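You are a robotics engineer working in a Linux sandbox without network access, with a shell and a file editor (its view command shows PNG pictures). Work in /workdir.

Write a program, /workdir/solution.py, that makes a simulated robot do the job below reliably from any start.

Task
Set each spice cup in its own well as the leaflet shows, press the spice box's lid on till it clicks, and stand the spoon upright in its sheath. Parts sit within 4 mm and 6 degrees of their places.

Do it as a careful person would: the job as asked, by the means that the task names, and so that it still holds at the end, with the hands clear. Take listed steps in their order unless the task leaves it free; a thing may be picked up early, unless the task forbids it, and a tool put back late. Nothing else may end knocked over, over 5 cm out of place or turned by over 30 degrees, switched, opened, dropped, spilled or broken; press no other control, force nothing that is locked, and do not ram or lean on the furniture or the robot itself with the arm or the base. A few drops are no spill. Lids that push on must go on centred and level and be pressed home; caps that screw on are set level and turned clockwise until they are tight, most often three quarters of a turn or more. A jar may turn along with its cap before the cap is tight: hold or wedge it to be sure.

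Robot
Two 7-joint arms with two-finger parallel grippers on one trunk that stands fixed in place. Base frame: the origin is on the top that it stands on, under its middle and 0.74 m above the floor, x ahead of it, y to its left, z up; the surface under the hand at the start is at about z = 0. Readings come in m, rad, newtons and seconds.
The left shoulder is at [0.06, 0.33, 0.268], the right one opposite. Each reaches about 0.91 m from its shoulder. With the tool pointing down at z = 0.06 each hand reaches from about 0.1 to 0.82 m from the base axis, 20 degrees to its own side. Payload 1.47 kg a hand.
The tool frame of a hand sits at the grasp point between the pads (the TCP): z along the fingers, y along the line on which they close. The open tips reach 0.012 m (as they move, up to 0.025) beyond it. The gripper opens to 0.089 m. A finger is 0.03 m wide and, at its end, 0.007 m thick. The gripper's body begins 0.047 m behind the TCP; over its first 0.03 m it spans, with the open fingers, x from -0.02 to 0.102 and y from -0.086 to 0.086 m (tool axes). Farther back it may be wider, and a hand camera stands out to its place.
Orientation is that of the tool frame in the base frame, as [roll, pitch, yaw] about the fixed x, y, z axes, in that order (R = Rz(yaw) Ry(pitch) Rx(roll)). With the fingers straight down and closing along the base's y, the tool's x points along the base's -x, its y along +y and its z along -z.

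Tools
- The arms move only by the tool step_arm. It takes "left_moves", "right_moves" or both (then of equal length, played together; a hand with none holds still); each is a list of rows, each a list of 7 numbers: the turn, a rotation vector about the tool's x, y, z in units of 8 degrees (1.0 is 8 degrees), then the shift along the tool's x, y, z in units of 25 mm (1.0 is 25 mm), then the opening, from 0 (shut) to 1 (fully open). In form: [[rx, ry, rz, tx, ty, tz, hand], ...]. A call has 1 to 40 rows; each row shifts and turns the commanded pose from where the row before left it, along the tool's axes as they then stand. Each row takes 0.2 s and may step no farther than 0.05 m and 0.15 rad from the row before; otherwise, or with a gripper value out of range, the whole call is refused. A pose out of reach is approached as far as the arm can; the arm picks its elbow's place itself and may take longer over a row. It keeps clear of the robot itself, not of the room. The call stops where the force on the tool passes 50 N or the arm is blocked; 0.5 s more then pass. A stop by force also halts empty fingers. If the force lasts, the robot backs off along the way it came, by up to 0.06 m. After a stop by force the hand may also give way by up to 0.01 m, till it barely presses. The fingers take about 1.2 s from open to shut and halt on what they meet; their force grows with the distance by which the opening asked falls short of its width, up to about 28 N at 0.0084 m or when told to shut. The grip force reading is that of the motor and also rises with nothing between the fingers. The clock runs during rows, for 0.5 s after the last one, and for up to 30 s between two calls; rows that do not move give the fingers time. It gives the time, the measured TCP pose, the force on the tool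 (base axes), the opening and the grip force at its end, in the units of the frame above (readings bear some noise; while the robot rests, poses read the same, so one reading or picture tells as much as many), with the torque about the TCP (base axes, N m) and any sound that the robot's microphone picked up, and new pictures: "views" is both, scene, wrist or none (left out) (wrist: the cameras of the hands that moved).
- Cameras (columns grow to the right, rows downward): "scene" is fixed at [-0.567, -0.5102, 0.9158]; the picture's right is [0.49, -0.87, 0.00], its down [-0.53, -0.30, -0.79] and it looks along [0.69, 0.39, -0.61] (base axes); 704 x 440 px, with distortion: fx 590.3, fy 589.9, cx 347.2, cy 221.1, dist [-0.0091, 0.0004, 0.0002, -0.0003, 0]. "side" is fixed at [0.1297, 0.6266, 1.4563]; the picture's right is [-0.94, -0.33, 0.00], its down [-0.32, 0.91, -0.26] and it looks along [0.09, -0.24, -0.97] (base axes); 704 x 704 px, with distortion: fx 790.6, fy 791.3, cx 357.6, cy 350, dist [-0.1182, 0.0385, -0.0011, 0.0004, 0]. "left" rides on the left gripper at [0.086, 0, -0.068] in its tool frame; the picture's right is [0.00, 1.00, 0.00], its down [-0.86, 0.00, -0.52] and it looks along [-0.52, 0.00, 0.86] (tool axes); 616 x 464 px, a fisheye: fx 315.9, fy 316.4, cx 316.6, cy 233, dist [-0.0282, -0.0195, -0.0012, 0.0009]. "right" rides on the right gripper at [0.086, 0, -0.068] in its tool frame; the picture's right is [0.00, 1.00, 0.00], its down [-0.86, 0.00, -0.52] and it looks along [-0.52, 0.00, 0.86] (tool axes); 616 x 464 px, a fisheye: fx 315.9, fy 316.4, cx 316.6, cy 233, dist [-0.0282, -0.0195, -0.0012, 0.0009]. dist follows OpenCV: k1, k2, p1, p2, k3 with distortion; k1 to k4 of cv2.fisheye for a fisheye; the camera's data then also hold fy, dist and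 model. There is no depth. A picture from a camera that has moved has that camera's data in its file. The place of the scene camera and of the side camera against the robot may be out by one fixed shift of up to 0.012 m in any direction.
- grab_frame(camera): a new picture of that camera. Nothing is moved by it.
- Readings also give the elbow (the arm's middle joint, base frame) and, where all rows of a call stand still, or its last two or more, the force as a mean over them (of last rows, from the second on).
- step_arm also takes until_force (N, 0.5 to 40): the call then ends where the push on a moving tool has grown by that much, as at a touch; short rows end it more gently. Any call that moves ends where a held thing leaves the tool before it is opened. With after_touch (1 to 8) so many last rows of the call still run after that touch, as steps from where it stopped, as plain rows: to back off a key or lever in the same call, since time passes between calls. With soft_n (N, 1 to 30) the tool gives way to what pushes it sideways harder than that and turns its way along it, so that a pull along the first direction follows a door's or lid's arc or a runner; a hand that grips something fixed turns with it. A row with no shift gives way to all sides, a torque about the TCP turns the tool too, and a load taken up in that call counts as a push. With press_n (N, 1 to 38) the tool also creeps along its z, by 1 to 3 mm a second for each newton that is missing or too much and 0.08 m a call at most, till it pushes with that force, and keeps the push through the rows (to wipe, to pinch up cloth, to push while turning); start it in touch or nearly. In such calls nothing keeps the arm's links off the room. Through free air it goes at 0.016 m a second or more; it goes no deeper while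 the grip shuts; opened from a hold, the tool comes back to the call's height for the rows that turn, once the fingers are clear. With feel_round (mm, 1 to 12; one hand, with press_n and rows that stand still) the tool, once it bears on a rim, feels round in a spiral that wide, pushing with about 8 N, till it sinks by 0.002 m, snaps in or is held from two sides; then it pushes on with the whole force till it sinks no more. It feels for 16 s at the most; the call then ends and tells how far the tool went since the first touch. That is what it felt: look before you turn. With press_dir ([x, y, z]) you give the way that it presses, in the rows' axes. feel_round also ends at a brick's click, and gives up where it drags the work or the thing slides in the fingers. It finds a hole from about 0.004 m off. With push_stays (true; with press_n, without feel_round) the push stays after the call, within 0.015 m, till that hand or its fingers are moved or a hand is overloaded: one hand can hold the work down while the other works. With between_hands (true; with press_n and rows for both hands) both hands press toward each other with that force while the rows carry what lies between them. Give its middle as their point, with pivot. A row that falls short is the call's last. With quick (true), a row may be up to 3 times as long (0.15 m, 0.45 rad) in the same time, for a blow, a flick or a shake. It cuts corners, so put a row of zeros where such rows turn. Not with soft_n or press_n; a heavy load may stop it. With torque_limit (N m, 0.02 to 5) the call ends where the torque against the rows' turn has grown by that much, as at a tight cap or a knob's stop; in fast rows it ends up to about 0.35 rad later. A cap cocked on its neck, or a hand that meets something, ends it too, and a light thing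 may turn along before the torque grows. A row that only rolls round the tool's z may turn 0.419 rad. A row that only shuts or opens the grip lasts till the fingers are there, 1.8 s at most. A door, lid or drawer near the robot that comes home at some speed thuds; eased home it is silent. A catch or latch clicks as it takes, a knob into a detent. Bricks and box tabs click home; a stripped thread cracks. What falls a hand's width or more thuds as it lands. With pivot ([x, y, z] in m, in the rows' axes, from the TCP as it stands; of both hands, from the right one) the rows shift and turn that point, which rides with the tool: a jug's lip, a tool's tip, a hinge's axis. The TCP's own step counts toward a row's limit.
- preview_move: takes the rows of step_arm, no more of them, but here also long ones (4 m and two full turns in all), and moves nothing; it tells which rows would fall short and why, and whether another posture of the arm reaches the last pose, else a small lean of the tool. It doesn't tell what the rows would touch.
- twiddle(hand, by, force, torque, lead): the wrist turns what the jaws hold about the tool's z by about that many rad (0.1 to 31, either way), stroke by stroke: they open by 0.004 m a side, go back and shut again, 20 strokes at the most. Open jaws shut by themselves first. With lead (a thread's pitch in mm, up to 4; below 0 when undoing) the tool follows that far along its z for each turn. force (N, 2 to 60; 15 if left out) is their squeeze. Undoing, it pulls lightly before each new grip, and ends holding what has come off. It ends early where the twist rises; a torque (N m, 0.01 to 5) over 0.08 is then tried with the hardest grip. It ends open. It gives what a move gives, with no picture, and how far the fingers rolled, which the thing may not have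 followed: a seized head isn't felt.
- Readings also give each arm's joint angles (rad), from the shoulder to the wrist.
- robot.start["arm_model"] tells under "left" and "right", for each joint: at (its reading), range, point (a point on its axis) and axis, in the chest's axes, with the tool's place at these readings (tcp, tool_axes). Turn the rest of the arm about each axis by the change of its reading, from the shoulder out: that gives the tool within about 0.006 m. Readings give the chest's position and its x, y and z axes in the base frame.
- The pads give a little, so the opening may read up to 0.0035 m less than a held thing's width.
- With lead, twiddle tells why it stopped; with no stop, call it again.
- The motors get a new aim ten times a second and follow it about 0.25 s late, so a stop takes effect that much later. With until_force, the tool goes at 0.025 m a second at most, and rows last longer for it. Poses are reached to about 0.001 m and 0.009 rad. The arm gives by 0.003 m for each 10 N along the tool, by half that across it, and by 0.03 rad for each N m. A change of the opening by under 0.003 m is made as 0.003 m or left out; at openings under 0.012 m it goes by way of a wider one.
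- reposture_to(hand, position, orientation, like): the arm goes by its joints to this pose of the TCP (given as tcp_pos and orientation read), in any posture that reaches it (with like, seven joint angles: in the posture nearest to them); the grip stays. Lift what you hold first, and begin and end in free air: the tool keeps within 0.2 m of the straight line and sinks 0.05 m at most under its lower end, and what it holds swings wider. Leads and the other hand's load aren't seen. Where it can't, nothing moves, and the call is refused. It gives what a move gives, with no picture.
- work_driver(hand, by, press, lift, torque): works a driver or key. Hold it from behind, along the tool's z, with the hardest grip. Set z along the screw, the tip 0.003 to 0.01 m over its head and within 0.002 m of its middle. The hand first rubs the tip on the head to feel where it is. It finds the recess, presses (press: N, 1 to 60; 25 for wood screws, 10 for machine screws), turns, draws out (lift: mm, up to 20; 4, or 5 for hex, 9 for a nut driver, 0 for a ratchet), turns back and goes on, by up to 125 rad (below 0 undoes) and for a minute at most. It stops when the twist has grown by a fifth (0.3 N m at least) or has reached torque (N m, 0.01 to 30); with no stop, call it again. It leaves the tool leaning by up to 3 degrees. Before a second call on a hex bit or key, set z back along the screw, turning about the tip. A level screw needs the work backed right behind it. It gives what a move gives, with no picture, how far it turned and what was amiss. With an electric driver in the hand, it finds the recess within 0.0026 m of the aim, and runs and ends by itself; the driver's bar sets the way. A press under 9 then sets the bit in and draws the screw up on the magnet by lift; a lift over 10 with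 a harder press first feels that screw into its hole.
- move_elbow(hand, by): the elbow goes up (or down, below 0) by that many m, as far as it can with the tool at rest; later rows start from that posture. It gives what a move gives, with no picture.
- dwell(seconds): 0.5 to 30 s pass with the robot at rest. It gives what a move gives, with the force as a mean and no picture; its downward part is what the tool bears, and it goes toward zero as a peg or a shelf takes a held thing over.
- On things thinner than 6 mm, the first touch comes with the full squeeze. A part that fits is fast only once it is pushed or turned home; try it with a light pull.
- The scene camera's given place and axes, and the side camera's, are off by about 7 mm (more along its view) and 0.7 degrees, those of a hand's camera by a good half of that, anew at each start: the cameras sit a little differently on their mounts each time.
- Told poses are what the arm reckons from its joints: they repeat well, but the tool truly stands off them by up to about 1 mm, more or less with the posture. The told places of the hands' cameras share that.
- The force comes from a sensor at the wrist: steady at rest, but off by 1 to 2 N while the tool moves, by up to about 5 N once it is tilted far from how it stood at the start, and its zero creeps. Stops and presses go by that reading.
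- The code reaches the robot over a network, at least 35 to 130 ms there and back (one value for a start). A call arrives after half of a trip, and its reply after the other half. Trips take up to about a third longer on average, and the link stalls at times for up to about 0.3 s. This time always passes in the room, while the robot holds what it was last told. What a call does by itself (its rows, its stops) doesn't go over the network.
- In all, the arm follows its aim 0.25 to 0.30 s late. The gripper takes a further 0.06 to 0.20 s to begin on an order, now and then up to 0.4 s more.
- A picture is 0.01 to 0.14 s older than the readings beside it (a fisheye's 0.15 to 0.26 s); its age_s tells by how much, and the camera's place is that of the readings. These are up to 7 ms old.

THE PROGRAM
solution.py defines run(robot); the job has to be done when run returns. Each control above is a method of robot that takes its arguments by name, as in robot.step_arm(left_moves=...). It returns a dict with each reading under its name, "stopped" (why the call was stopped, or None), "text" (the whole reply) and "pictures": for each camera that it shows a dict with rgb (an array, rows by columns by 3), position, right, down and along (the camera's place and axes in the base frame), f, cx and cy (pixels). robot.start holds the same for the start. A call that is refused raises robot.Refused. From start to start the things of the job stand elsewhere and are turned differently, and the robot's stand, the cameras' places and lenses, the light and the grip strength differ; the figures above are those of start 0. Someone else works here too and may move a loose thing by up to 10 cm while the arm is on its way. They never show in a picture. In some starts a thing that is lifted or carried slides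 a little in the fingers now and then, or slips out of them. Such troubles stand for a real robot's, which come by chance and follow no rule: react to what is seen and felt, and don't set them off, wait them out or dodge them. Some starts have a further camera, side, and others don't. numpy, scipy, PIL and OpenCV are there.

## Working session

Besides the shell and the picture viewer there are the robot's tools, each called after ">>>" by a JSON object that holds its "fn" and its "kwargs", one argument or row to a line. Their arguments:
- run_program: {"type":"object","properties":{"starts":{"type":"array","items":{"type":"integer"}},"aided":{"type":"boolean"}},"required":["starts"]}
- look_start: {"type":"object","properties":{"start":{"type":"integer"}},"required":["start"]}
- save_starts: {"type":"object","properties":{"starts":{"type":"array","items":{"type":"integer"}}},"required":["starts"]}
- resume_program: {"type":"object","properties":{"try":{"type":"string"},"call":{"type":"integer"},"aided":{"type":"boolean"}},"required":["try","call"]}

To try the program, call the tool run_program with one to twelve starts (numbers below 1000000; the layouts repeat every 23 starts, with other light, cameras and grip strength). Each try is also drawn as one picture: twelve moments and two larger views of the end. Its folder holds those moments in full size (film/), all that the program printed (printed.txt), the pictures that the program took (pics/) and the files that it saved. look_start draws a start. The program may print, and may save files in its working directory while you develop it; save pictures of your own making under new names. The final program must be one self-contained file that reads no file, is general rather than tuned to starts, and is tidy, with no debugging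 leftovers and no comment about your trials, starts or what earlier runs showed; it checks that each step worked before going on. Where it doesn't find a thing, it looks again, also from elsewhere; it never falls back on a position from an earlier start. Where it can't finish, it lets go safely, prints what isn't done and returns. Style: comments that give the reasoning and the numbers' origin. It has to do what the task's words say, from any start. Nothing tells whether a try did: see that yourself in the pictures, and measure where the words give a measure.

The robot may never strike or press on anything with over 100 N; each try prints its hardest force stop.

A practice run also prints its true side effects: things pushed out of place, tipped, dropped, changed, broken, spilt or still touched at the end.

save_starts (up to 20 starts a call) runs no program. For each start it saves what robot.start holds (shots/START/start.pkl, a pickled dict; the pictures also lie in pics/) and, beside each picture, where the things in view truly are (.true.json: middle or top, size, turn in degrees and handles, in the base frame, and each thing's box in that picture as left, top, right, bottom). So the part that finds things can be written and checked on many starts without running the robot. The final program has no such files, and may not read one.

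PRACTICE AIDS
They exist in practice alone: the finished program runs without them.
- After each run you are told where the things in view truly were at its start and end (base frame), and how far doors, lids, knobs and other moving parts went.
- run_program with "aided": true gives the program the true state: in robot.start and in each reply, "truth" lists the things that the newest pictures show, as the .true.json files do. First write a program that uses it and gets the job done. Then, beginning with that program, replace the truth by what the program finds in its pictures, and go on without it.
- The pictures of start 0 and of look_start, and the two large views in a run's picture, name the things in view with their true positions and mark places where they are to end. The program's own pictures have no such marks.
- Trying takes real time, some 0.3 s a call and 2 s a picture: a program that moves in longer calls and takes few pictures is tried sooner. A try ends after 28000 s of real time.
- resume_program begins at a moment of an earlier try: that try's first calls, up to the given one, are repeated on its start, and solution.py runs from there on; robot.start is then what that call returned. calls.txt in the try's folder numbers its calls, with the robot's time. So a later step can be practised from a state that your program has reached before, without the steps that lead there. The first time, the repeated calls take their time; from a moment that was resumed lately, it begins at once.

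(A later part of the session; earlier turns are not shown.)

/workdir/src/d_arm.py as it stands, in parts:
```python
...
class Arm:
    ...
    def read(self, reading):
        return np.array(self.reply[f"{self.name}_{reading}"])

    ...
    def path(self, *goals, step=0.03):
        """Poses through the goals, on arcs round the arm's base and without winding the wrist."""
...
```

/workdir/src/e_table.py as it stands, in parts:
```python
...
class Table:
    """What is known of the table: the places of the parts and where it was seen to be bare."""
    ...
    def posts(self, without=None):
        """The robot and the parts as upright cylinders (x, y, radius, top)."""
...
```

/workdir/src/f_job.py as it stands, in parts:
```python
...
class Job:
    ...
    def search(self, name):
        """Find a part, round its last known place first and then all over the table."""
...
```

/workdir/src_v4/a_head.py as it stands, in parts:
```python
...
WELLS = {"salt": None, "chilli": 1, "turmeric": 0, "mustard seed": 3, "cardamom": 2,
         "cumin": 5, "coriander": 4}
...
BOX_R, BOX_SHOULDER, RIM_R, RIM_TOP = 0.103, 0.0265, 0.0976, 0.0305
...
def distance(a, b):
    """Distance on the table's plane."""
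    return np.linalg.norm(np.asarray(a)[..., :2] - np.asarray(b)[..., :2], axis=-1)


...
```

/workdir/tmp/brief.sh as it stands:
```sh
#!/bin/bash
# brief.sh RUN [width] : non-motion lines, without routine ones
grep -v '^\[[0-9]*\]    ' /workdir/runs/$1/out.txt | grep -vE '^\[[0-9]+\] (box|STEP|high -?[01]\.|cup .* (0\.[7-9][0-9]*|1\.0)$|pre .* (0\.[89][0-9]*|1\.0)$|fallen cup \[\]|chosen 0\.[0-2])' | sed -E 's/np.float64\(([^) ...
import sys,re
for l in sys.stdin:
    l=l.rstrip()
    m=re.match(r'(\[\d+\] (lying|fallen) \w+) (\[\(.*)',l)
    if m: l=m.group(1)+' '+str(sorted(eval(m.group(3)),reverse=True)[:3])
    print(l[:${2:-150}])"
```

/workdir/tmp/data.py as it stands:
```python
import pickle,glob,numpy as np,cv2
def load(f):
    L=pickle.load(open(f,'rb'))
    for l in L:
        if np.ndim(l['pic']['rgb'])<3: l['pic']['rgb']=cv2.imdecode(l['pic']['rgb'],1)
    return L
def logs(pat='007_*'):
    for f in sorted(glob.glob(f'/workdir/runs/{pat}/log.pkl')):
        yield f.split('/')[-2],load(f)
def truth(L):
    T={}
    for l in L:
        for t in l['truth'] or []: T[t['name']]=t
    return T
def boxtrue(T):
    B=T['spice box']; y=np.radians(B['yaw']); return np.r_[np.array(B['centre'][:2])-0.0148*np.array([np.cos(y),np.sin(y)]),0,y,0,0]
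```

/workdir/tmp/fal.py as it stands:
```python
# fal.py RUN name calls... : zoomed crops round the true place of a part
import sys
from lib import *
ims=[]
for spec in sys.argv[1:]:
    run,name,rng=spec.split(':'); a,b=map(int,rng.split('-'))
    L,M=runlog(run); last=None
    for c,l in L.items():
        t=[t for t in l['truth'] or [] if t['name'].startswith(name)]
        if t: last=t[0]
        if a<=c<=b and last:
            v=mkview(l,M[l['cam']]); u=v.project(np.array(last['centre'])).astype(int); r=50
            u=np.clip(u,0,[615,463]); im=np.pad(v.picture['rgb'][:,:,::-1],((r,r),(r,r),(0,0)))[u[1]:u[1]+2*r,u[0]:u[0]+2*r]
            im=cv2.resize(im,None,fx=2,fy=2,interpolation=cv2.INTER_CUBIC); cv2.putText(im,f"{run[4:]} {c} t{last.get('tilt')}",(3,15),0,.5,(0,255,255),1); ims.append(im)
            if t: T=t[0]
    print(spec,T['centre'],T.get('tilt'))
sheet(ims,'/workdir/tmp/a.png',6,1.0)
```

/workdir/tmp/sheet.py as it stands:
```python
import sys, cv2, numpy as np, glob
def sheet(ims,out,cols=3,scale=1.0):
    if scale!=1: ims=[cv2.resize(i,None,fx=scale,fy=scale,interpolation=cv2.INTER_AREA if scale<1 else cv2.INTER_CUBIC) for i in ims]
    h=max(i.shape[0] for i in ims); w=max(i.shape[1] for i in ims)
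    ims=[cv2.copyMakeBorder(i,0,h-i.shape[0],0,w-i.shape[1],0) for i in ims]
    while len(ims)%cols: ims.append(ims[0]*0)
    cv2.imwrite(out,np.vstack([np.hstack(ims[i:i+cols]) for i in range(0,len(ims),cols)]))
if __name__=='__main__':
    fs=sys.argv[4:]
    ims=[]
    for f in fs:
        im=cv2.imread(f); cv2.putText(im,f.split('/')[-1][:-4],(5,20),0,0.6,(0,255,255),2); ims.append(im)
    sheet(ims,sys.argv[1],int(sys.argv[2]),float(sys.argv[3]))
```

>>> {"fn": "run_program", "kwargs": {
  "starts": [130,131,132,133,134,135,136,137],
  "aided": true
}}

```text
start 130: the program ran to its end; ended at 890 s after 482 calls; force stops 0; side effects: none; picture: runs/035_start130/film.png
truly, at the start (base frame, m): spice box middle [0.388, 0.142, 0.02], turned -136.0 degrees; salt cup middle [0.35, 0.455, 0.021], turned -131.0 degrees; turmeric cup middle [0.105, -0.039, 0.021], turned -11.0 degrees; chilli cup middle [0.159, 0.04, 0.021], turned 5.0 degrees; cardamom cup middle [0.264, 0.325, 0.021], turned 172.0 degrees; mustard seed cup middle [0.3, -0.079, 0.021], turned 27.0 degrees; coriander cup middle [0.16, 0.235, 0.021], turned -37.0 degrees; cumin cup middle [0.156, -0.106, 0.021], turned -58.0 degrees; spice spoon middle [0.503, 0.549, 0.055], turned -168.0 degrees; spice box lid middle [0.598, 0.3, 0.027], turned -135.0 degrees; leaflet middle [0.576, -0.049, 0.133], turned -136.0 degrees; spoon stand middle [0.503, 0.549, 0.014], turned -168.0 degrees
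truly, at the end (base frame, m): spice box middle [0.388, 0.142, 0.02], turned -136.0 degrees; salt cup middle [0.399, 0.152, 0.025], turned 178.0 degrees; turmeric cup middle [0.353, 0.109, 0.025], turned 94.0 degrees; chilli cup middle [0.415, 0.09, 0.025], turned -58.0 degrees; cardamom cup middle [0.461, 0.135, 0.025], turned 157.0 degrees; mustard seed cup middle [0.446, 0.197, 0.025], turned 35.0 degrees; coriander cup middle [0.384, 0.215, 0.025], turned -68.0 degrees; cumin cup middle [0.338, 0.17, 0.025], turned 71.0 degrees; spice spoon middle [0.311, 0.069, 0.055], turned -135.0 degrees; spice box lid middle [0.399, 0.152, 0.05], turned -160.0 degrees; second socket switch middle [0.316, -0.458, 0.407], turned to -7.0 degrees (shut -7.0, open 7.0); spoon stand middle [0.503, 0.549, 0.014], turned -168.0 degrees
truly, parts that move: second socket switch turns from -7 (shut) to 7 (open) degrees: -7 at the start, -7 to -7 on the way, -7 at the end
cpu 63  3 setbacks

start 131: the program ran to its end; ended at 1075 s after 505 calls; force stops 0; side effects: none; picture: runs/035_start131/film.png
truly, at the start (base frame, m): spice box middle [0.391, 0.103, 0.02], turned 135.0 degrees; salt cup middle [0.359, 0.357, 0.021], turned 127.0 degrees; turmeric cup middle [0.234, 0.184, 0.021], turned 146.0 degrees; chilli cup middle [0.225, 0.303, 0.021], turned -79.0 degrees; cardamom cup middle [0.395, 0.431, 0.021], turned -148.0 degrees; mustard seed cup middle [0.299, -0.094, 0.021], turned -135.0 degrees; coriander cup middle [0.074, 0.138, 0.021], turned 98.0 degrees; cumin cup middle [0.211, -0.043, 0.021], turned -52.0 degrees; spice spoon middle [0.687, 0.429, 0.055], turned -137.0 degrees; spice box lid middle [0.598, 0.3, 0.027], turned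 -135.0 degrees; leaflet middle [0.585, -0.033, 0.133], turned -134.0 degrees; spoon stand middle [0.687, 0.429, 0.014], turned -137.0 degrees
truly, at the end (base frame, m): spice box middle [0.391, 0.103, 0.02], turned 135.0 degrees; salt cup middle [0.418, 0.155, 0.034], turned 92.0 degrees; turmeric cup middle [0.234, 0.184, 0.021], turned 146.0 degrees; chilli cup middle [0.225, 0.303, 0.021], turned -79.0 degrees; cardamom cup middle [0.395, 0.431, 0.021], turned -148.0 degrees; mustard seed cup middle [0.299, -0.094, 0.021], turned -135.0 degrees; coriander cup middle [0.074, 0.138, 0.021], turned 98.0 degrees; cumin cup middle [0.211, -0.043, 0.021], turned -52.0 degrees; spice spoon middle [0.687, 0.429, 0.055], turned -137.0 degrees; spice box lid middle [0.598, 0.3, 0.027], turned -135.0 degrees; second socket switch middle [0.316, -0.458, 0.407], turned to -7.0 degrees (shut -7.0, open 7.0)
truly, parts that move: second socket switch turns from -7 (shut) to 7 (open) degrees: -7 at the start, -7 to -7 on the way, -7 at the end
cpu 139 [501] Not done: setting the salt in its well; setting the ch 6 setbacks

start 132: the program ran to its end; ended at 855 s after 459 calls; force stops 0; side effects: none; picture: runs/035_start132/film.png
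truly, at the start (base frame, m): spice box middle [0.371, 0.145, 0.02], turned 143.0 degrees; salt cup middle [0.411, 0.455, 0.021], turned 119.0 degrees; turmeric cup middle [0.214, -0.101, 0.021], turned 94.0 degrees; chilli cup middle [0.239, -0.015, 0.021], turned 137.0 degrees; cardamom cup middle [0.46, 0.569, 0.021], turned -117.0 degrees; mustard seed cup middle [0.268, 0.313, 0.021], turned 38.0 degrees; coriander cup middle [0.163, 0.249, 0.021], turned 50.0 degrees; cumin cup middle [0.075, 0.147, 0.021], turned -135.0 degrees; spice spoon middle [0.626, 0.497, 0.055], turned -152.0 degrees; spice box lid middle [0.598, 0.3, 0.027], turned -135.0 degrees; leaflet middle [0.579, -0.037, 0.133], turned -137.0 degrees; spoon stand middle [0.626, 0.497, 0.014], turned -152.0 degrees
truly, at the end (base frame, m): spice box middle [0.371, 0.145, 0.02], turned 143.0 degrees; salt cup middle [0.383, 0.136, 0.025], turned 117.0 degrees; turmeric cup middle [0.332, 0.174, 0.025], turned 155.0 degrees; chilli cup middle [0.325, 0.11, 0.025], turned 111.0 degrees; cardamom cup middle [0.376, 0.072, 0.025], turned 112.0 degrees; mustard seed cup middle [0.433, 0.099, 0.025], turned 10.0 degrees; coriander cup middle [0.443, 0.161, 0.025], turned 40.0 degrees; cumin cup middle [0.391, 0.201, 0.025], turned -177.0 degrees; spice spoon middle [0.285, 0.21, 0.055], turned 143.0 degrees; spice box lid middle [0.383, 0.136, 0.049], turned -163.0 degrees; second socket switch middle [0.316, -0.458, 0.407], turned to -7.0 degrees (shut -7.0, open 7.0)
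truly, parts that move: second socket switch turns from -7 (shut) to 7 (open) degrees: -7 at the start, -7 to -7 on the way, -7 at the end
cpu 69  2 setbacks

start 133: the program ran to its end; ended at 1934 s after 928 calls; force stops 0; side effects: none; picture: runs/035_start133/film.png
truly, at the start (base frame, m): spice box middle [0.334, 0.082, 0.02], turned -46.0 degrees; salt cup middle [0.523, 0.573, 0.021], turned -62.0 degrees; turmeric cup middle [0.104, -0.036, 0.021], turned -9.0 degrees; chilli cup middle [0.078, 0.079, 0.021], turned 128.0 degrees; cardamom cup middle [0.322, 0.34, 0.021], turned -113.0 degrees; mustard seed cup middle [0.025, -0.131, 0.021], turned 120.0 degrees; coriander cup middle [0.194, -0.125, 0.021], turned -11.0 degrees; cumin cup middle [0.206, 0.211, 0.021], turned -56.0 degrees; spice spoon middle [0.602, 0.396, 0.055], turned -162.0 degrees; spice box lid middle [0.527, 0.229, 0.027], turned -140.0 degrees; leaflet middle [0.581, -0.042, 0.133], turned -134.0 degrees; spoon stand middle [0.602, 0.396, 0.014], turned -162.0 degrees
truly, at the end (base frame, m): spice box middle [0.334, 0.082, 0.02], turned -46.0 degrees; salt cup middle [0.324, 0.094, 0.025], turned -92.0 degrees; turmeric cup middle [0.368, 0.046, 0.025], turned 4.0 degrees; chilli cup middle [0.386, 0.108, 0.025], turned 118.0 degrees; cardamom cup middle [0.341, 0.154, 0.025], turned 21.0 degrees; mustard seed cup middle [0.279, 0.139, 0.025], turned 153.0 degrees; coriander cup middle [0.194, -0.125, 0.021], turned -11.0 degrees; cumin cup middle [0.306, 0.038, 0.037], turned -78.0 degrees; spice spoon middle [0.602, 0.396, 0.055], turned -162.0 degrees; spice box lid middle [0.527, 0.229, 0.027], turned -140.0 degrees; second socket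 switch middle [0.316, -0.458, 0.407], turned to -7.0 degrees (shut -7.0, open 7.0)
truly, parts that move: second socket switch turns from -7 (shut) to 7 (open) degrees: -7 at the start, -7 to -7 on the way, -7 at the end
cpu 270 [925] Not done: setting the cumin in its well; setting the c 13 setbacks

start 134: the program ran to its end; ended at 1972 s after 947 calls; force stops 0; side effects: none; picture: runs/035_start134/film.png
truly, at the start (base frame, m): spice box middle [0.398, 0.132, 0.02], turned -147.0 degrees; salt cup middle [0.213, 0.42, 0.021], turned -138.0 degrees; turmeric cup middle [0.046, -0.096, 0.021], turned -156.0 degrees; chilli cup middle [0.13, 0.046, 0.021], turned 58.0 degrees; cardamom cup middle [0.447, 0.393, 0.021], turned 107.0 degrees; mustard seed cup middle [0.2, 0.223, 0.021], turned 131.0 degrees; coriander cup middle [0.233, -0.037, 0.021], turned -19.0 degrees; cumin cup middle [0.123, -0.175, 0.021], turned -70.0 degrees; spice spoon middle [0.604, 0.516, 0.055], turned -166.0 degrees; spice box lid middle [0.598, 0.3, 0.027], turned -135.0 degrees; leaflet middle [0.594, -0.026, 0.133], turned -137.0 degrees; spoon stand middle [0.604, 0.516, 0.014], turned -166.0 degrees
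truly, at the end (base frame, m): spice box middle [0.398, 0.132, 0.02], turned -147.0 degrees; salt cup middle [0.411, 0.14, 0.025], turned 152.0 degrees; turmeric cup middle [0.356, 0.105, 0.025], turned -29.0 degrees; chilli cup middle [0.414, 0.076, 0.025], turned -88.0 degrees; cardamom cup middle [0.468, 0.11, 0.025], turned -168.0 degrees; mustard seed cup middle [0.464, 0.176, 0.025], turned -83.0 degrees; coriander cup middle [0.408, 0.204, 0.025], turned -19.0 degrees; cumin cup middle [0.354, 0.169, 0.025], turned -135.0 degrees; spice spoon middle [0.308, 0.075, 0.055], turned -147.0 degrees; spice box lid middle [0.41, 0.14, 0.049], turned -161.0 degrees; second socket switch middle [0.316, -0.458, 0.407], turned to -7.0 degrees (shut -7.0, open 7.0)
truly, parts that move: second socket switch turns from -7 (shut) to 7 (open) degrees: -7 at the start, -7 to -7 on the way, -7 at the end
cpu 185  12 setbacks

start 135: the program ran to its end; ended at 884 s after 444 calls; force stops 0; side effects: none; picture: runs/035_start135/film.png
truly, at the start (base frame, m): spice box middle [0.405, 0.141, 0.02], turned 124.0 degrees; salt cup middle [0.376, 0.408, 0.021], turned -50.0 degrees; turmeric cup middle [0.103, -0.128, 0.021], turned -94.0 degrees; chilli cup middle [0.145, 0.118, 0.021], turned 29.0 degrees; cardamom cup middle [0.308, 0.52, 0.021], turned 110.0 degrees; mustard seed cup middle [0.321, 0.335, 0.021], turned -170.0 degrees; coriander cup middle [0.119, -0.022, 0.021], turned -18.0 degrees; cumin cup middle [0.249, 0.051, 0.021], turned -70.0 degrees; spice spoon middle [0.713, 0.454, 0.055], turned -130.0 degrees; spice box lid middle [0.615, 0.291, 0.027], turned -133.0 degrees; leaflet middle [0.593, -0.042, 0.133], turned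 -135.0 degrees
truly, at the end (base frame, m): spice box middle [0.405, 0.141, 0.02], turned 124.0 degrees; salt cup middle [0.413, 0.129, 0.025], turned -101.0 degrees; turmeric cup middle [0.378, 0.182, 0.025], turned 162.0 degrees; chilli cup middle [0.349, 0.124, 0.025], turned 88.0 degrees; cardamom cup middle [0.385, 0.072, 0.025], turned -46.0 degrees; mustard seed cup middle [0.449, 0.076, 0.025], turned 145.0 degrees; coriander cup middle [0.477, 0.132, 0.025], turned 25.0 degrees; cumin cup middle [0.442, 0.186, 0.025], turned 35.0 degrees; spice spoon middle [0.346, 0.23, 0.055], turned 123.0 degrees; spice box lid middle [0.413, 0.128, 0.049], turned -160.0 degrees; second socket switch middle [0.316, -0.458, 0.407], turned to -7.0 degrees (shut -7.0, open 7.0)
truly, parts that move: second socket switch turns from -7 (shut) to 7 (open) degrees: -7 at the start, -7 to -7 on the way, -7 at the end
cpu 69  3 setbacks

start 136: the program ran to its end; ended at 1076 s after 531 calls; force stops 0; side effects: none; picture: runs/035_start136/film.png
truly, at the start (base frame, m): spice box middle [0.378, 0.135, 0.02], turned 135.0 degrees; salt cup middle [0.452, 0.518, 0.021], turned -161.0 degrees; turmeric cup middle [0.024, -0.196, 0.021], turned 174.0 degrees; chilli cup middle [0.257, -0.116, 0.021], turned 155.0 degrees; cardamom cup middle [0.203, 0.352, 0.021], turned 94.0 degrees; mustard seed cup middle [0.171, 0.183, 0.021], turned -16.0 degrees; coriander cup middle [0.162, -0.057, 0.021], turned 120.0 degrees; cumin cup middle [0.183, 0.065, 0.021], turned -123.0 degrees; spice spoon middle [0.602, 0.475, 0.055], turned -159.0 degrees; spice box lid middle [0.561, 0.278, 0.027], turned -131.0 degrees; leaflet middle [0.647, 0.028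, 0.133], turned -135.0 degrees; spoon stand middle [0.602, 0.475, 0.014], turned -159.0 degrees
truly, at the end (base frame, m): spice box middle [0.378, 0.135, 0.02], turned 135.0 degrees; salt cup middle [0.389, 0.124, 0.025], turned 140.0 degrees; turmeric cup middle [0.344, 0.171, 0.025], turned -155.0 degrees; chilli cup middle [0.326, 0.11, 0.025], turned -158.0 degrees; cardamom cup middle [0.372, 0.063, 0.025], turned -21.0 degrees; mustard seed cup middle [0.434, 0.079, 0.025], turned 3.0 degrees; coriander cup middle [0.451, 0.142, 0.025], turned -11.0 degrees; cumin cup middle [0.405, 0.187, 0.025], turned 69.0 degrees; spice spoon middle [0.304, 0.213, 0.055], turned 134.0 degrees; spice box lid middle [0.389, 0.125, 0.049], turned -158.0 degrees; second socket switch middle [0.316, -0.458, 0.407], turned to -7.0 degrees (shut -7.0, open 7.0)
truly, parts that move: second socket switch turns from -7 (shut) to 7 (open) degrees: -7 at the start, -7 to -7 on the way, -7 at the end
cpu 88  3 setbacks

start 137: the program ran to its end; ended at 1837 s after 857 calls; force stops 0; side effects: none; picture: runs/035_start137/film.png
truly, at the start (base frame, m): spice box middle [0.414, 0.12, 0.02], turned -122.0 degrees; salt cup middle [0.509, 0.508, 0.021], turned -143.0 degrees; turmeric cup middle [0.157, -0.112, 0.021], turned 53.0 degrees; chilli cup middle [0.305, -0.144, 0.021], turned 166.0 degrees; cardamom cup middle [0.708, 0.454, 0.021], turned -41.0 degrees; mustard seed cup middle [0.215, 0.003, 0.021], turned -152.0 degrees; coriander cup middle [0.178, 0.083, 0.021], turned 144.0 degrees; cumin cup middle [0.152, 0.272, 0.021], turned 38.0 degrees; spice spoon middle [0.602, 0.503, 0.055], turned -134.0 degrees; spice box lid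 middle [0.598, 0.301, 0.027], turned -135.0 degrees; spoon stand middle [0.602, 0.503, 0.014], turned -134.0 degrees; leaflet middle [0.593, -0.042, 0.133], turned -135.0 degrees
truly, at the end (base frame, m): spice box middle [0.414, 0.12, 0.02], turned -122.0 degrees; salt cup middle [0.423, 0.133, 0.025], turned -172.0 degrees; turmeric cup middle [0.388, 0.078, 0.025], turned -86.0 degrees; chilli cup middle [0.452, 0.076, 0.025], turned -126.0 degrees; cardamom cup middle [0.708, 0.454, 0.021], turned -41.0 degrees; mustard seed cup middle [-0.03, -0.223, 0.026], turned 14.0 degrees; coriander cup middle [0.178, 0.083, 0.021], turned 144.0 degrees; cumin cup middle [0.152, 0.272, 0.021], turned 38.0 degrees; spice spoon middle [0.602, 0.503, 0.055], turned -134.0 degrees; spice box lid middle [0.599, 0.301, 0.027], turned -135.0 degrees; second socket switch middle [0.316, -0.458, 0.407], turned to -7.0 degrees (shut -7.0, open 7.0); leaflet middle [0.593, -0.042, 0.133], turned -135.0 degrees
truly, parts that move: second socket switch turns from -7 (shut) to 7 (open) degrees: -7 at the start, -7 to -7 on the way, -7 at the end
cpu 192 [853] Not done: setting the mustard seed in its well; settin 8 setbacks
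```

```bash
cd /workdir/tmp; for s in 131 133; do echo "== $s"; ./brief.sh 035_start$s 120 | grep -v "fallen cup\|strays \[\]" | tail -42; done
```

```text
== 131
[39] calibrate 0.85
[54] calibrate 0.86
[69] MOVED DROP salt 0.86 -8 -7 0.003 0.006
[72] Setback: the salt slipped out of the fingers.
[87] MOVED fallen salt [0.3837 0.0316 0.0333] 39 0.77
[96] MOVED fallen salt [0.4449 0.0492 0.0413] 78 0.93
[106] MOVED fallen salt [ 0.4396 -0.0468  0.0836] 49 1.0
[145] strays [[-0.019, 0.325, 0.026]]
[172] Setback: the salt is not found.
[225] strays [[-0.018, 0.325, 0.026]]
[252] Setback: the salt is not found.
[305] strays [[-0.018, 0.325, 0.026]]
[332] Setback: the salt is not found.
[346] MOVED fallen salt [0.3841 0.0319 0.0332] 38 0.75
[394] strays [[-0.019, 0.324, 0.026]]
[421] Setback: the salt is not found.
[474] strays [[-0.018, 0.325, 0.026]]
[501] Setback: the salt is not found.
[501] Not done: setting the salt in its well; setting the chilli in its well; setting the turmeric in its well; setting 
== 133
[136] MOVED fallen chilli [0.3388 0.0889 0.0665] 0 0.98
[145] chosen 0.34 0 0 1.0851729876347036e-06 0.07
[192] MOVED DROP turmeric 0.86 -16 -5 -0.003 0.015
[195] Setback: the turmeric slipped out of the fingers.
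[213] MOVED fallen turmeric [0.3055 0.0313 0.0341] 56 0.85
[224] MOVED fallen turmeric [0.3055 0.0312 0.0341] 56 0.86
[228] chosen 3.82 75 15 0.0075 0.0585
[234] Setback: the fingers missed the turmeric.
[249] MOVED fallen turmeric [0.307  0.0302 0.0311] 22 0.93
[257] MOVED fallen turmeric [0.3072 0.0301 0.0314] 22 0.91
[261] chosen 1.29 -15 20 0.0 0.07
[267] chosen 0.42 0 1 -0.0003246440822262571 0.07
[271] high -5.0
[305] chosen 0.65 -90 20 0.0 0.07
[314] chosen 0.63 -30 20 0.0003451152997196272 0.07
[332] MOVED DROP mustard seed 0.88 5 -5 0.025 0.007
[335] Setback: the mustard seed slipped out of the fingers.
[356] MOVED fallen mustard seed [0.2789 0.1392 0.0344] 46 0.88
[367] MOVED fallen mustard seed [0.2788 0.1388 0.0339] 45 0.93
[372] chosen 2.3 40 25 0.0075 0.0585
[378] chosen 0.32 0 -20 0.007809545449648819 0.0585
[400] grain 0.43 0.43
[421] MOVED DROP cardamom 0.83 9 3 0.005 0.007
[424] Setback: the cardamom slipped out of the fingers.
[429] strays [[0.339, 0.21, 0.026]]
[440] MOVED fallen cardamom [0.341  0.1859 0.0502] 1 0.95
[452] MOVED fallen cardamom [0.3409 0.1856 0.0505] 0 0.98
[464] Setback: the cardamom slipped out of the fingers.
[493] chosen 0.39 0 10 0.0 0.07
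[519] MOVED DROP cumin 0.96 -17 -8 0.01 -0.002
[522] Setback: the cumin slipped out of the fingers.
[577] strays [[-0.018, 0.324, 0.026]]
[602] Setback: the cumin is not found.
[656] strays [[-0.019, 0.325, 0.026]]
[681] Setback: the cumin is not found.
[733] strays [[-0.019, 0.323, 0.026]]
[759] Setback: the cumin is not found.
[815] strays [[-0.019, 0.323, 0.026]]
[842] Setback: the cumin is not found.
[898] strays [[-0.019, 0.323, 0.026]]
[925] Setback: the cumin is not found.
[925] Not done: setting the cumin in its well; setting the coriander in its well; pressing the lid on; standing the spoo
```

```bash
cd /workdir/tmp; for s in 137 134; do echo "== $s"; ./brief.sh 035_start$s 110 | grep -v "fallen cup\|strays \[\]\|strays \[\[-0.0[12]" | grep -A100 DROP| tail -48; done; python fal.py 035_start131:salt:79-88 035_start133:cumin:525-540
```

```text
== 137
[72] MOVED DROP salt 0.79 9 8 -0.007 -0.024
[75] Setback: the salt slipped out of the fingers.
[81] strays [[0.384, 0.284, 0.026]]
[91] MOVED fallen salt [0.39   0.2761 0.026 ] 90 0.77
[103] MOVED fallen salt [0.3895 0.2759 0.026 ] 90 0.76
[108] chosen 2.51 110 25 0.0 0.07
[184] MOVED DROP turmeric 0.89 5 5 -0.021 0.009
[187] Setback: the turmeric slipped out of the fingers.
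[196] strays [[0.324, -0.018, 0.026]]
[209] MOVED fallen turmeric [ 0.3242 -0.0194  0.026 ] 90 0.77
[219] MOVED fallen turmeric [ 0.3251 -0.0192  0.026 ] 90 0.78
[225] chosen 2.37 -20 25 0.0 0.07
[231] chosen 0.38 -60 -60 -0.0002692550640785913 0.07
[275] Setback: the mustard seed slipped out of the fingers.
[329] strays [[-0.037, -0.229, 0.026], [-0.02, 0.324, 0.026]]
[369] strays [[-0.034, -0.234, 0.026]]
[386] Setback: the mustard seed is not found.
[444] strays [[-0.038, -0.23, 0.026], [-0.02, 0.324, 0.026]]
[485] strays [[-0.034, -0.235, 0.026]]
[502] Setback: the mustard seed is not found.
[558] strays [[-0.037, -0.23, 0.026], [-0.019, 0.325, 0.026]]
[599] strays [[-0.034, -0.235, 0.026]]
[616] MOVED fallen mustard seed [-0.0241 -0.2277  0.0185] 110 0.63
[627] Setback: the mustard seed is not found.
[683] strays [[-0.037, -0.23, 0.026], [-0.02, 0.325, 0.026]]
[724] strays [[-0.033, -0.235, 0.026]]
[740] Setback: the mustard seed is not found.
[796] strays [[-0.038, -0.23, 0.026], [-0.019, 0.324, 0.026]]
[837] strays [[-0.034, -0.235, 0.026]]
[853] Setback: the mustard seed is not found.
[853] Not done: setting the mustard seed in its well; setting the cardamom in its well; setting the cumin in i
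== 134
[314] chosen 3.9 -40 25 0.0 0.07
[317] Setback: a finger met something at the turmeric.
[323] strays [[0.262, 0.009, 0.026]]
[332] MOVED fallen turmeric [0.26   0.0082 0.026 ] 90 0.75
[344] MOVED fallen turmeric [0.2601 0.0085 0.026 ] 90 0.76
[347] chosen 4.08 -35 10 0.0075 0.0585
[353] chosen 0.38 -60 -60 0.007507647037936033 0.0585
[358] high 7.6
[388] chosen 0.39 0 10 0.0 0.07
[414] MOVED DROP mustard seed 0.8 -17 -5 0.014 -0.017
[417] Setback: the mustard seed slipped out of the fingers.
[431] MOVED fallen mustard seed [0.4108 0.1402 0.0654] 13 0.85
[441] MOVED fallen mustard seed [0.4109 0.1403 0.0655] 13 0.9
[489] MOVED DROP cardamom 0.87 2 -8 0.022 -0.005
[492] Setback: the cardamom slipped out of the fingers.
[572] Setback: the cardamom is not found.
[578] strays [[0.563, 0.118, 0.026]]
[590] MOVED fallen cardamom [0.5614 0.1182 0.021 ] 180 0.78
[601] MOVED fallen cardamom [0.5616 0.1181 0.021 ] 180 0.77
[606] chosen 6.15 75 20 -0.0075 0.0585
[613] chosen 0.34 -60 -60 -0.007608226203688051 0.0585
[618] high 6.7
[626] strays [[0.378, 0.315, 0.026]]
[637] MOVED fallen cardamom [0.3807 0.3145 0.026 ] 90 0.76
[649] MOVED fallen cardamom [0.3802 0.3141 0.026 ] 90 0.76
[652] chosen 2.58 -55 20 0.0 0.07
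[664] high 3.0
[699] chosen 0.43 0 15 0.0 0.07
[707] chosen 0.46 -30 15 -0.0005231286391269494 0.07
[725] MOVED DROP cumin 0.8 8 5 -0.01 -0.006
[728] Setback: the cumin slipped out of the fingers.
[736] strays [[0.297, 0.104, 0.026]]
[746] MOVED fallen cumin [0.3227 0.081  0.064 ] 10 0.96
[757] MOVED fallen cumin [0.3224 0.0809 0.0638] 10 0.92
[812] MOVED DROP coriander 0.81 12 -4 -0.003 0.009
[815] Setback: the coriander slipped out of the fingers.
[832] MOVED fallen coriander [0.3874 0.1601 0.0667] 1 0.92
[842] MOVED fallen coriander [0.3874 0.1599 0.067 ] 1 0.95
[896] hold lid [ 0.2 -0.9 -0.2  0.  -4.4 -2.3] 0.66 1.0
[898] hold lid [-0.  -0.9  0.   0.  -4.5 -2.3] 0.67 1.0
[906] lid [-0.1  0.1 -0.2  0.  -1.8  6.6] 0.8666666666666667
[910] press 20 snap -0.0015000000000000013
[914] lid [ 0.   0.1 -1.6  0.  -3.5  6.3] 0.8716814159292036
[920] stand [0.60361196 0.5163396  0.         3.38303027 0.         0.        ] 0.9777563896909421
[932] hold spoon [  0.3  -0.9   0.4   0.   -3.7 -36.9] 0.9 1.0
[934] hold spoon [ 0.3 -1.   1.3  0.  -3.9 49.9] 0.88 0.93
[936] high -2.0
[944] spoon [-0.2  1.6 -0.6 20.7  3.4 -2.2] 0.97 0.63
035_start131:salt:79-88 [0.418, 0.155, 0.034] 55
035_start133:cumin:525-540 [0.306, 0.038, 0.037] 127
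```

View /workdir/tmp/a.png

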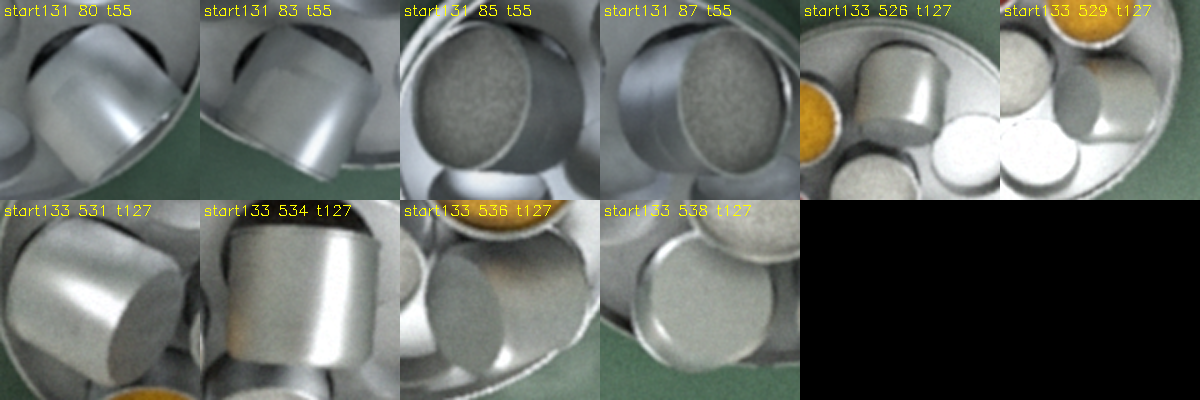

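```bash
cd /workdir/tmp; grep -B5 "mustard seed slipped" ../runs/035_start137/out.txt | cut -c1-170; cat > slips2.py <<'E'
from lib import *
import re,os,zlib
for d in sorted(glob.glob('/workdir/runs/0[1-9]*')):
    run=os.path.basename(d)
    if run<'018' or not os.path.exists(d+'/snaps.pkl'): continue
    L=open(d+'/out.txt').read().split('\n'); S=None
    for i,l in enumerate(L):
        if 'slipped' in l and 'Setback' in l and not any('DROP' in k for k in L[i-3:i]):
            m=re.search(r'^\[(\d+)\]    (\S+) . t=(\S+) p=(\[.*?\])',L[i-1]); name=l.split('the ')[1].split(' slip')[0]
            if not m or name not in WELLS or 'set_aside' in m.group(2): continue
            S=S or {c:pickle.loads(zlib.decompress(b)) for c,b in pickle.load(open(d+'/snaps.pkl','rb')).items()}
            call=int(m.group(1)); tb=Table(); tb.__dict__.update(S[max(c for c in S if c<call)]['table'])
            p=np.array(eval(m.group(4))); res=''
            for k in L[i+1:]:
                if 'MOVED fallen' in k: q=np.array(k.split('[')[2].split(']')[0].split(),float); res='tilt '+k.split(']')[2].split()[0]; break
                if '/take/feel' in k: q=eval(re.search(r'p=(\[.*?\])',k).group(1)); res='standing'; break
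            pre=[k for k in L[:i] if '/take/look' in k][-1]; p0=eval(re.search(r'p=(\[.*?\])',pre).group(1)); t0=float(re.search(r't=(\S+)',pre).group(1))
            ch=[k for k in L[:i] if 'chosen' in k][-1].split()
            P=tb.posts(name); g=distance(p,P)-P[:,2]
            print(run,name[:7],m.group(2)[-7:],'dt %.1f gone %.2f'%(float(m.group(3))-t0,distance(p,p0)),'box %.3f gap %.3f'%(distance(p,tb.box)-BOX_R,g.min()),'lean',ch[4],'aside',ch[5][:7],res,'d %.2f'%distance(p,q))
E
python slips2.py
```

```text
[271]    seat_cup/fetch/take/feel l t=574.4 p=[0.2157, 0.0028, 0.0468] w=0.0703 F=[0.1, -0.4, 0.0] J=[1.1, 0.0, 0.1, 2.6, -0.0, 0.5, 0.0]  
[272]    seat_cup/fetch/take/grip l t=576.4 p=[0.2158, 0.0026, 0.0469] w=0.0517 F=[0.6, 0.2, 2.2] J=[1.1, 0.0, 0.1, 2.6, -0.0, 0.5, 0.0]  
[273]    seat_cup/fetch/take/look l t=577.2 p=[0.2158, 0.0026, 0.0469] w=0.0517 F=[-0.3, 0.0, 3.4] J=[1.1, 0.0, 0.1, 2.6, -0.0, 0.5, 0.0]  
[274]    seat_cup/put_home/carry/lift/go l t=578.8 p=[0.2155, 0.0024, 0.1047] w=0.0517 F=[0.1, -0.3, -1.0] J=[1.1, -0.2, 0.1, 2.6, 0.0, 0.7, -0.0]  
[275]    seat_cup/put_home/carry/go l t=580.4 p=[0.2893, 0.0282, 0.1035] w=0.0132 F=[0.1, -0.4, -0.2] J=[0.9, -0.1, -0.0, 2.5, 0.0, 0.7, 0.3] stopped in row 5 (left hand)
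[275] Setback: the mustard seed slipped out of the fingers.
018_start18 coriand arry/go dt 2.1 gone 0.01 box 0.146 gap 0.146 lean 0 aside 0.0075 tilt 100 d 0.31
021_start5 cardamo lift/go dt 1.5 gone 0.00 box 0.263 gap 0.179 lean 0 aside -0.0075 standing d 0.01
028_start17 salt lift/go dt 1.6 gone 0.00 box 0.217 gap 0.097 lean 0 aside 0.0 tilt 90 d 0.07
028_start17 cardamo lift/go dt 1.7 gone 0.00 box 0.407 gap 0.222 lean 0 aside -0.0075  d 0.22
029_start102 turmeri lift/go dt 1.7 gone 0.00 box 0.102 gap 0.102 lean 0 aside 0.0 tilt 90 d 0.06
029_start105 mustard arry/go dt 3.2 gone 0.10 box 0.148 gap 0.130 lean 0 aside 0.0 standing d 0.08
029_start108 chilli arry/go dt 4.1 gone 0.15 box -0.001 gap -0.001 lean 0 aside 0.0 standing d 0.07
029_start108 mustard arry/go dt 3.1 gone 0.09 box 0.029 gap 0.029 lean 0 aside 0.0 tilt 80 d 0.07
029_start111 salt arry/go dt 4.5 gone 0.18 box 0.070 gap 0.070 lean 0 aside 0.0 standing d 0.07
029_start111 salt arry/go dt 2.1 gone 0.00 box 0.137 gap 0.055 lean 0 aside 0.0 tilt 90 d 0.06
033_start108 chilli lift/go dt 1.8 gone 0.00 box 0.125 gap 0.112 lean 0 aside 0.0 standing d 0.00
033_start115 cumin lift/go dt 1.5 gone 0.00 box 0.123 gap 0.115 lean 0 aside 0.0075 standing d 0.01
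033_start119 cumin arry/go dt 3.3 gone 0.11 box 0.164 gap 0.113 lean 0 aside 0.0 standing d 0.06
033_start119 coriand lift/go dt 1.5 gone 0.00 box 0.147 gap 0.129 lean 0 aside 0.0075 standing d 0.02
034_start125 salt arry/go dt 3.1 gone 0.11 box 0.131 gap 0.049 lean 0 aside 0.0 standing d 0.06
034_start125 turmeri lift/go dt 1.8 gone 0.00 box 0.101 gap 0.101 lean 0 aside 0.0 standing d 0.03
034_start125 cardamo arry/go dt 4.6 gone 0.19 box 0.142 gap -0.039 lean 0 aside -0.0075 tilt 0 d 0.04
035_start133 salt lift/go dt 2.2 gone 0.00 box 0.415 gap 0.160 lean 0 aside 0.0 standing d 0.06
035_start134 turmeri arry/go dt 3.8 gone 0.11 box 0.026 gap 0.002 lean 0 aside 0.0 tilt 90 d 0.08
035_start137 mustard arry/go dt 3.2 gone 0.08 box 0.066 gap 0.057 lean 0 aside 0.0 tilt 110 d 0.40
```

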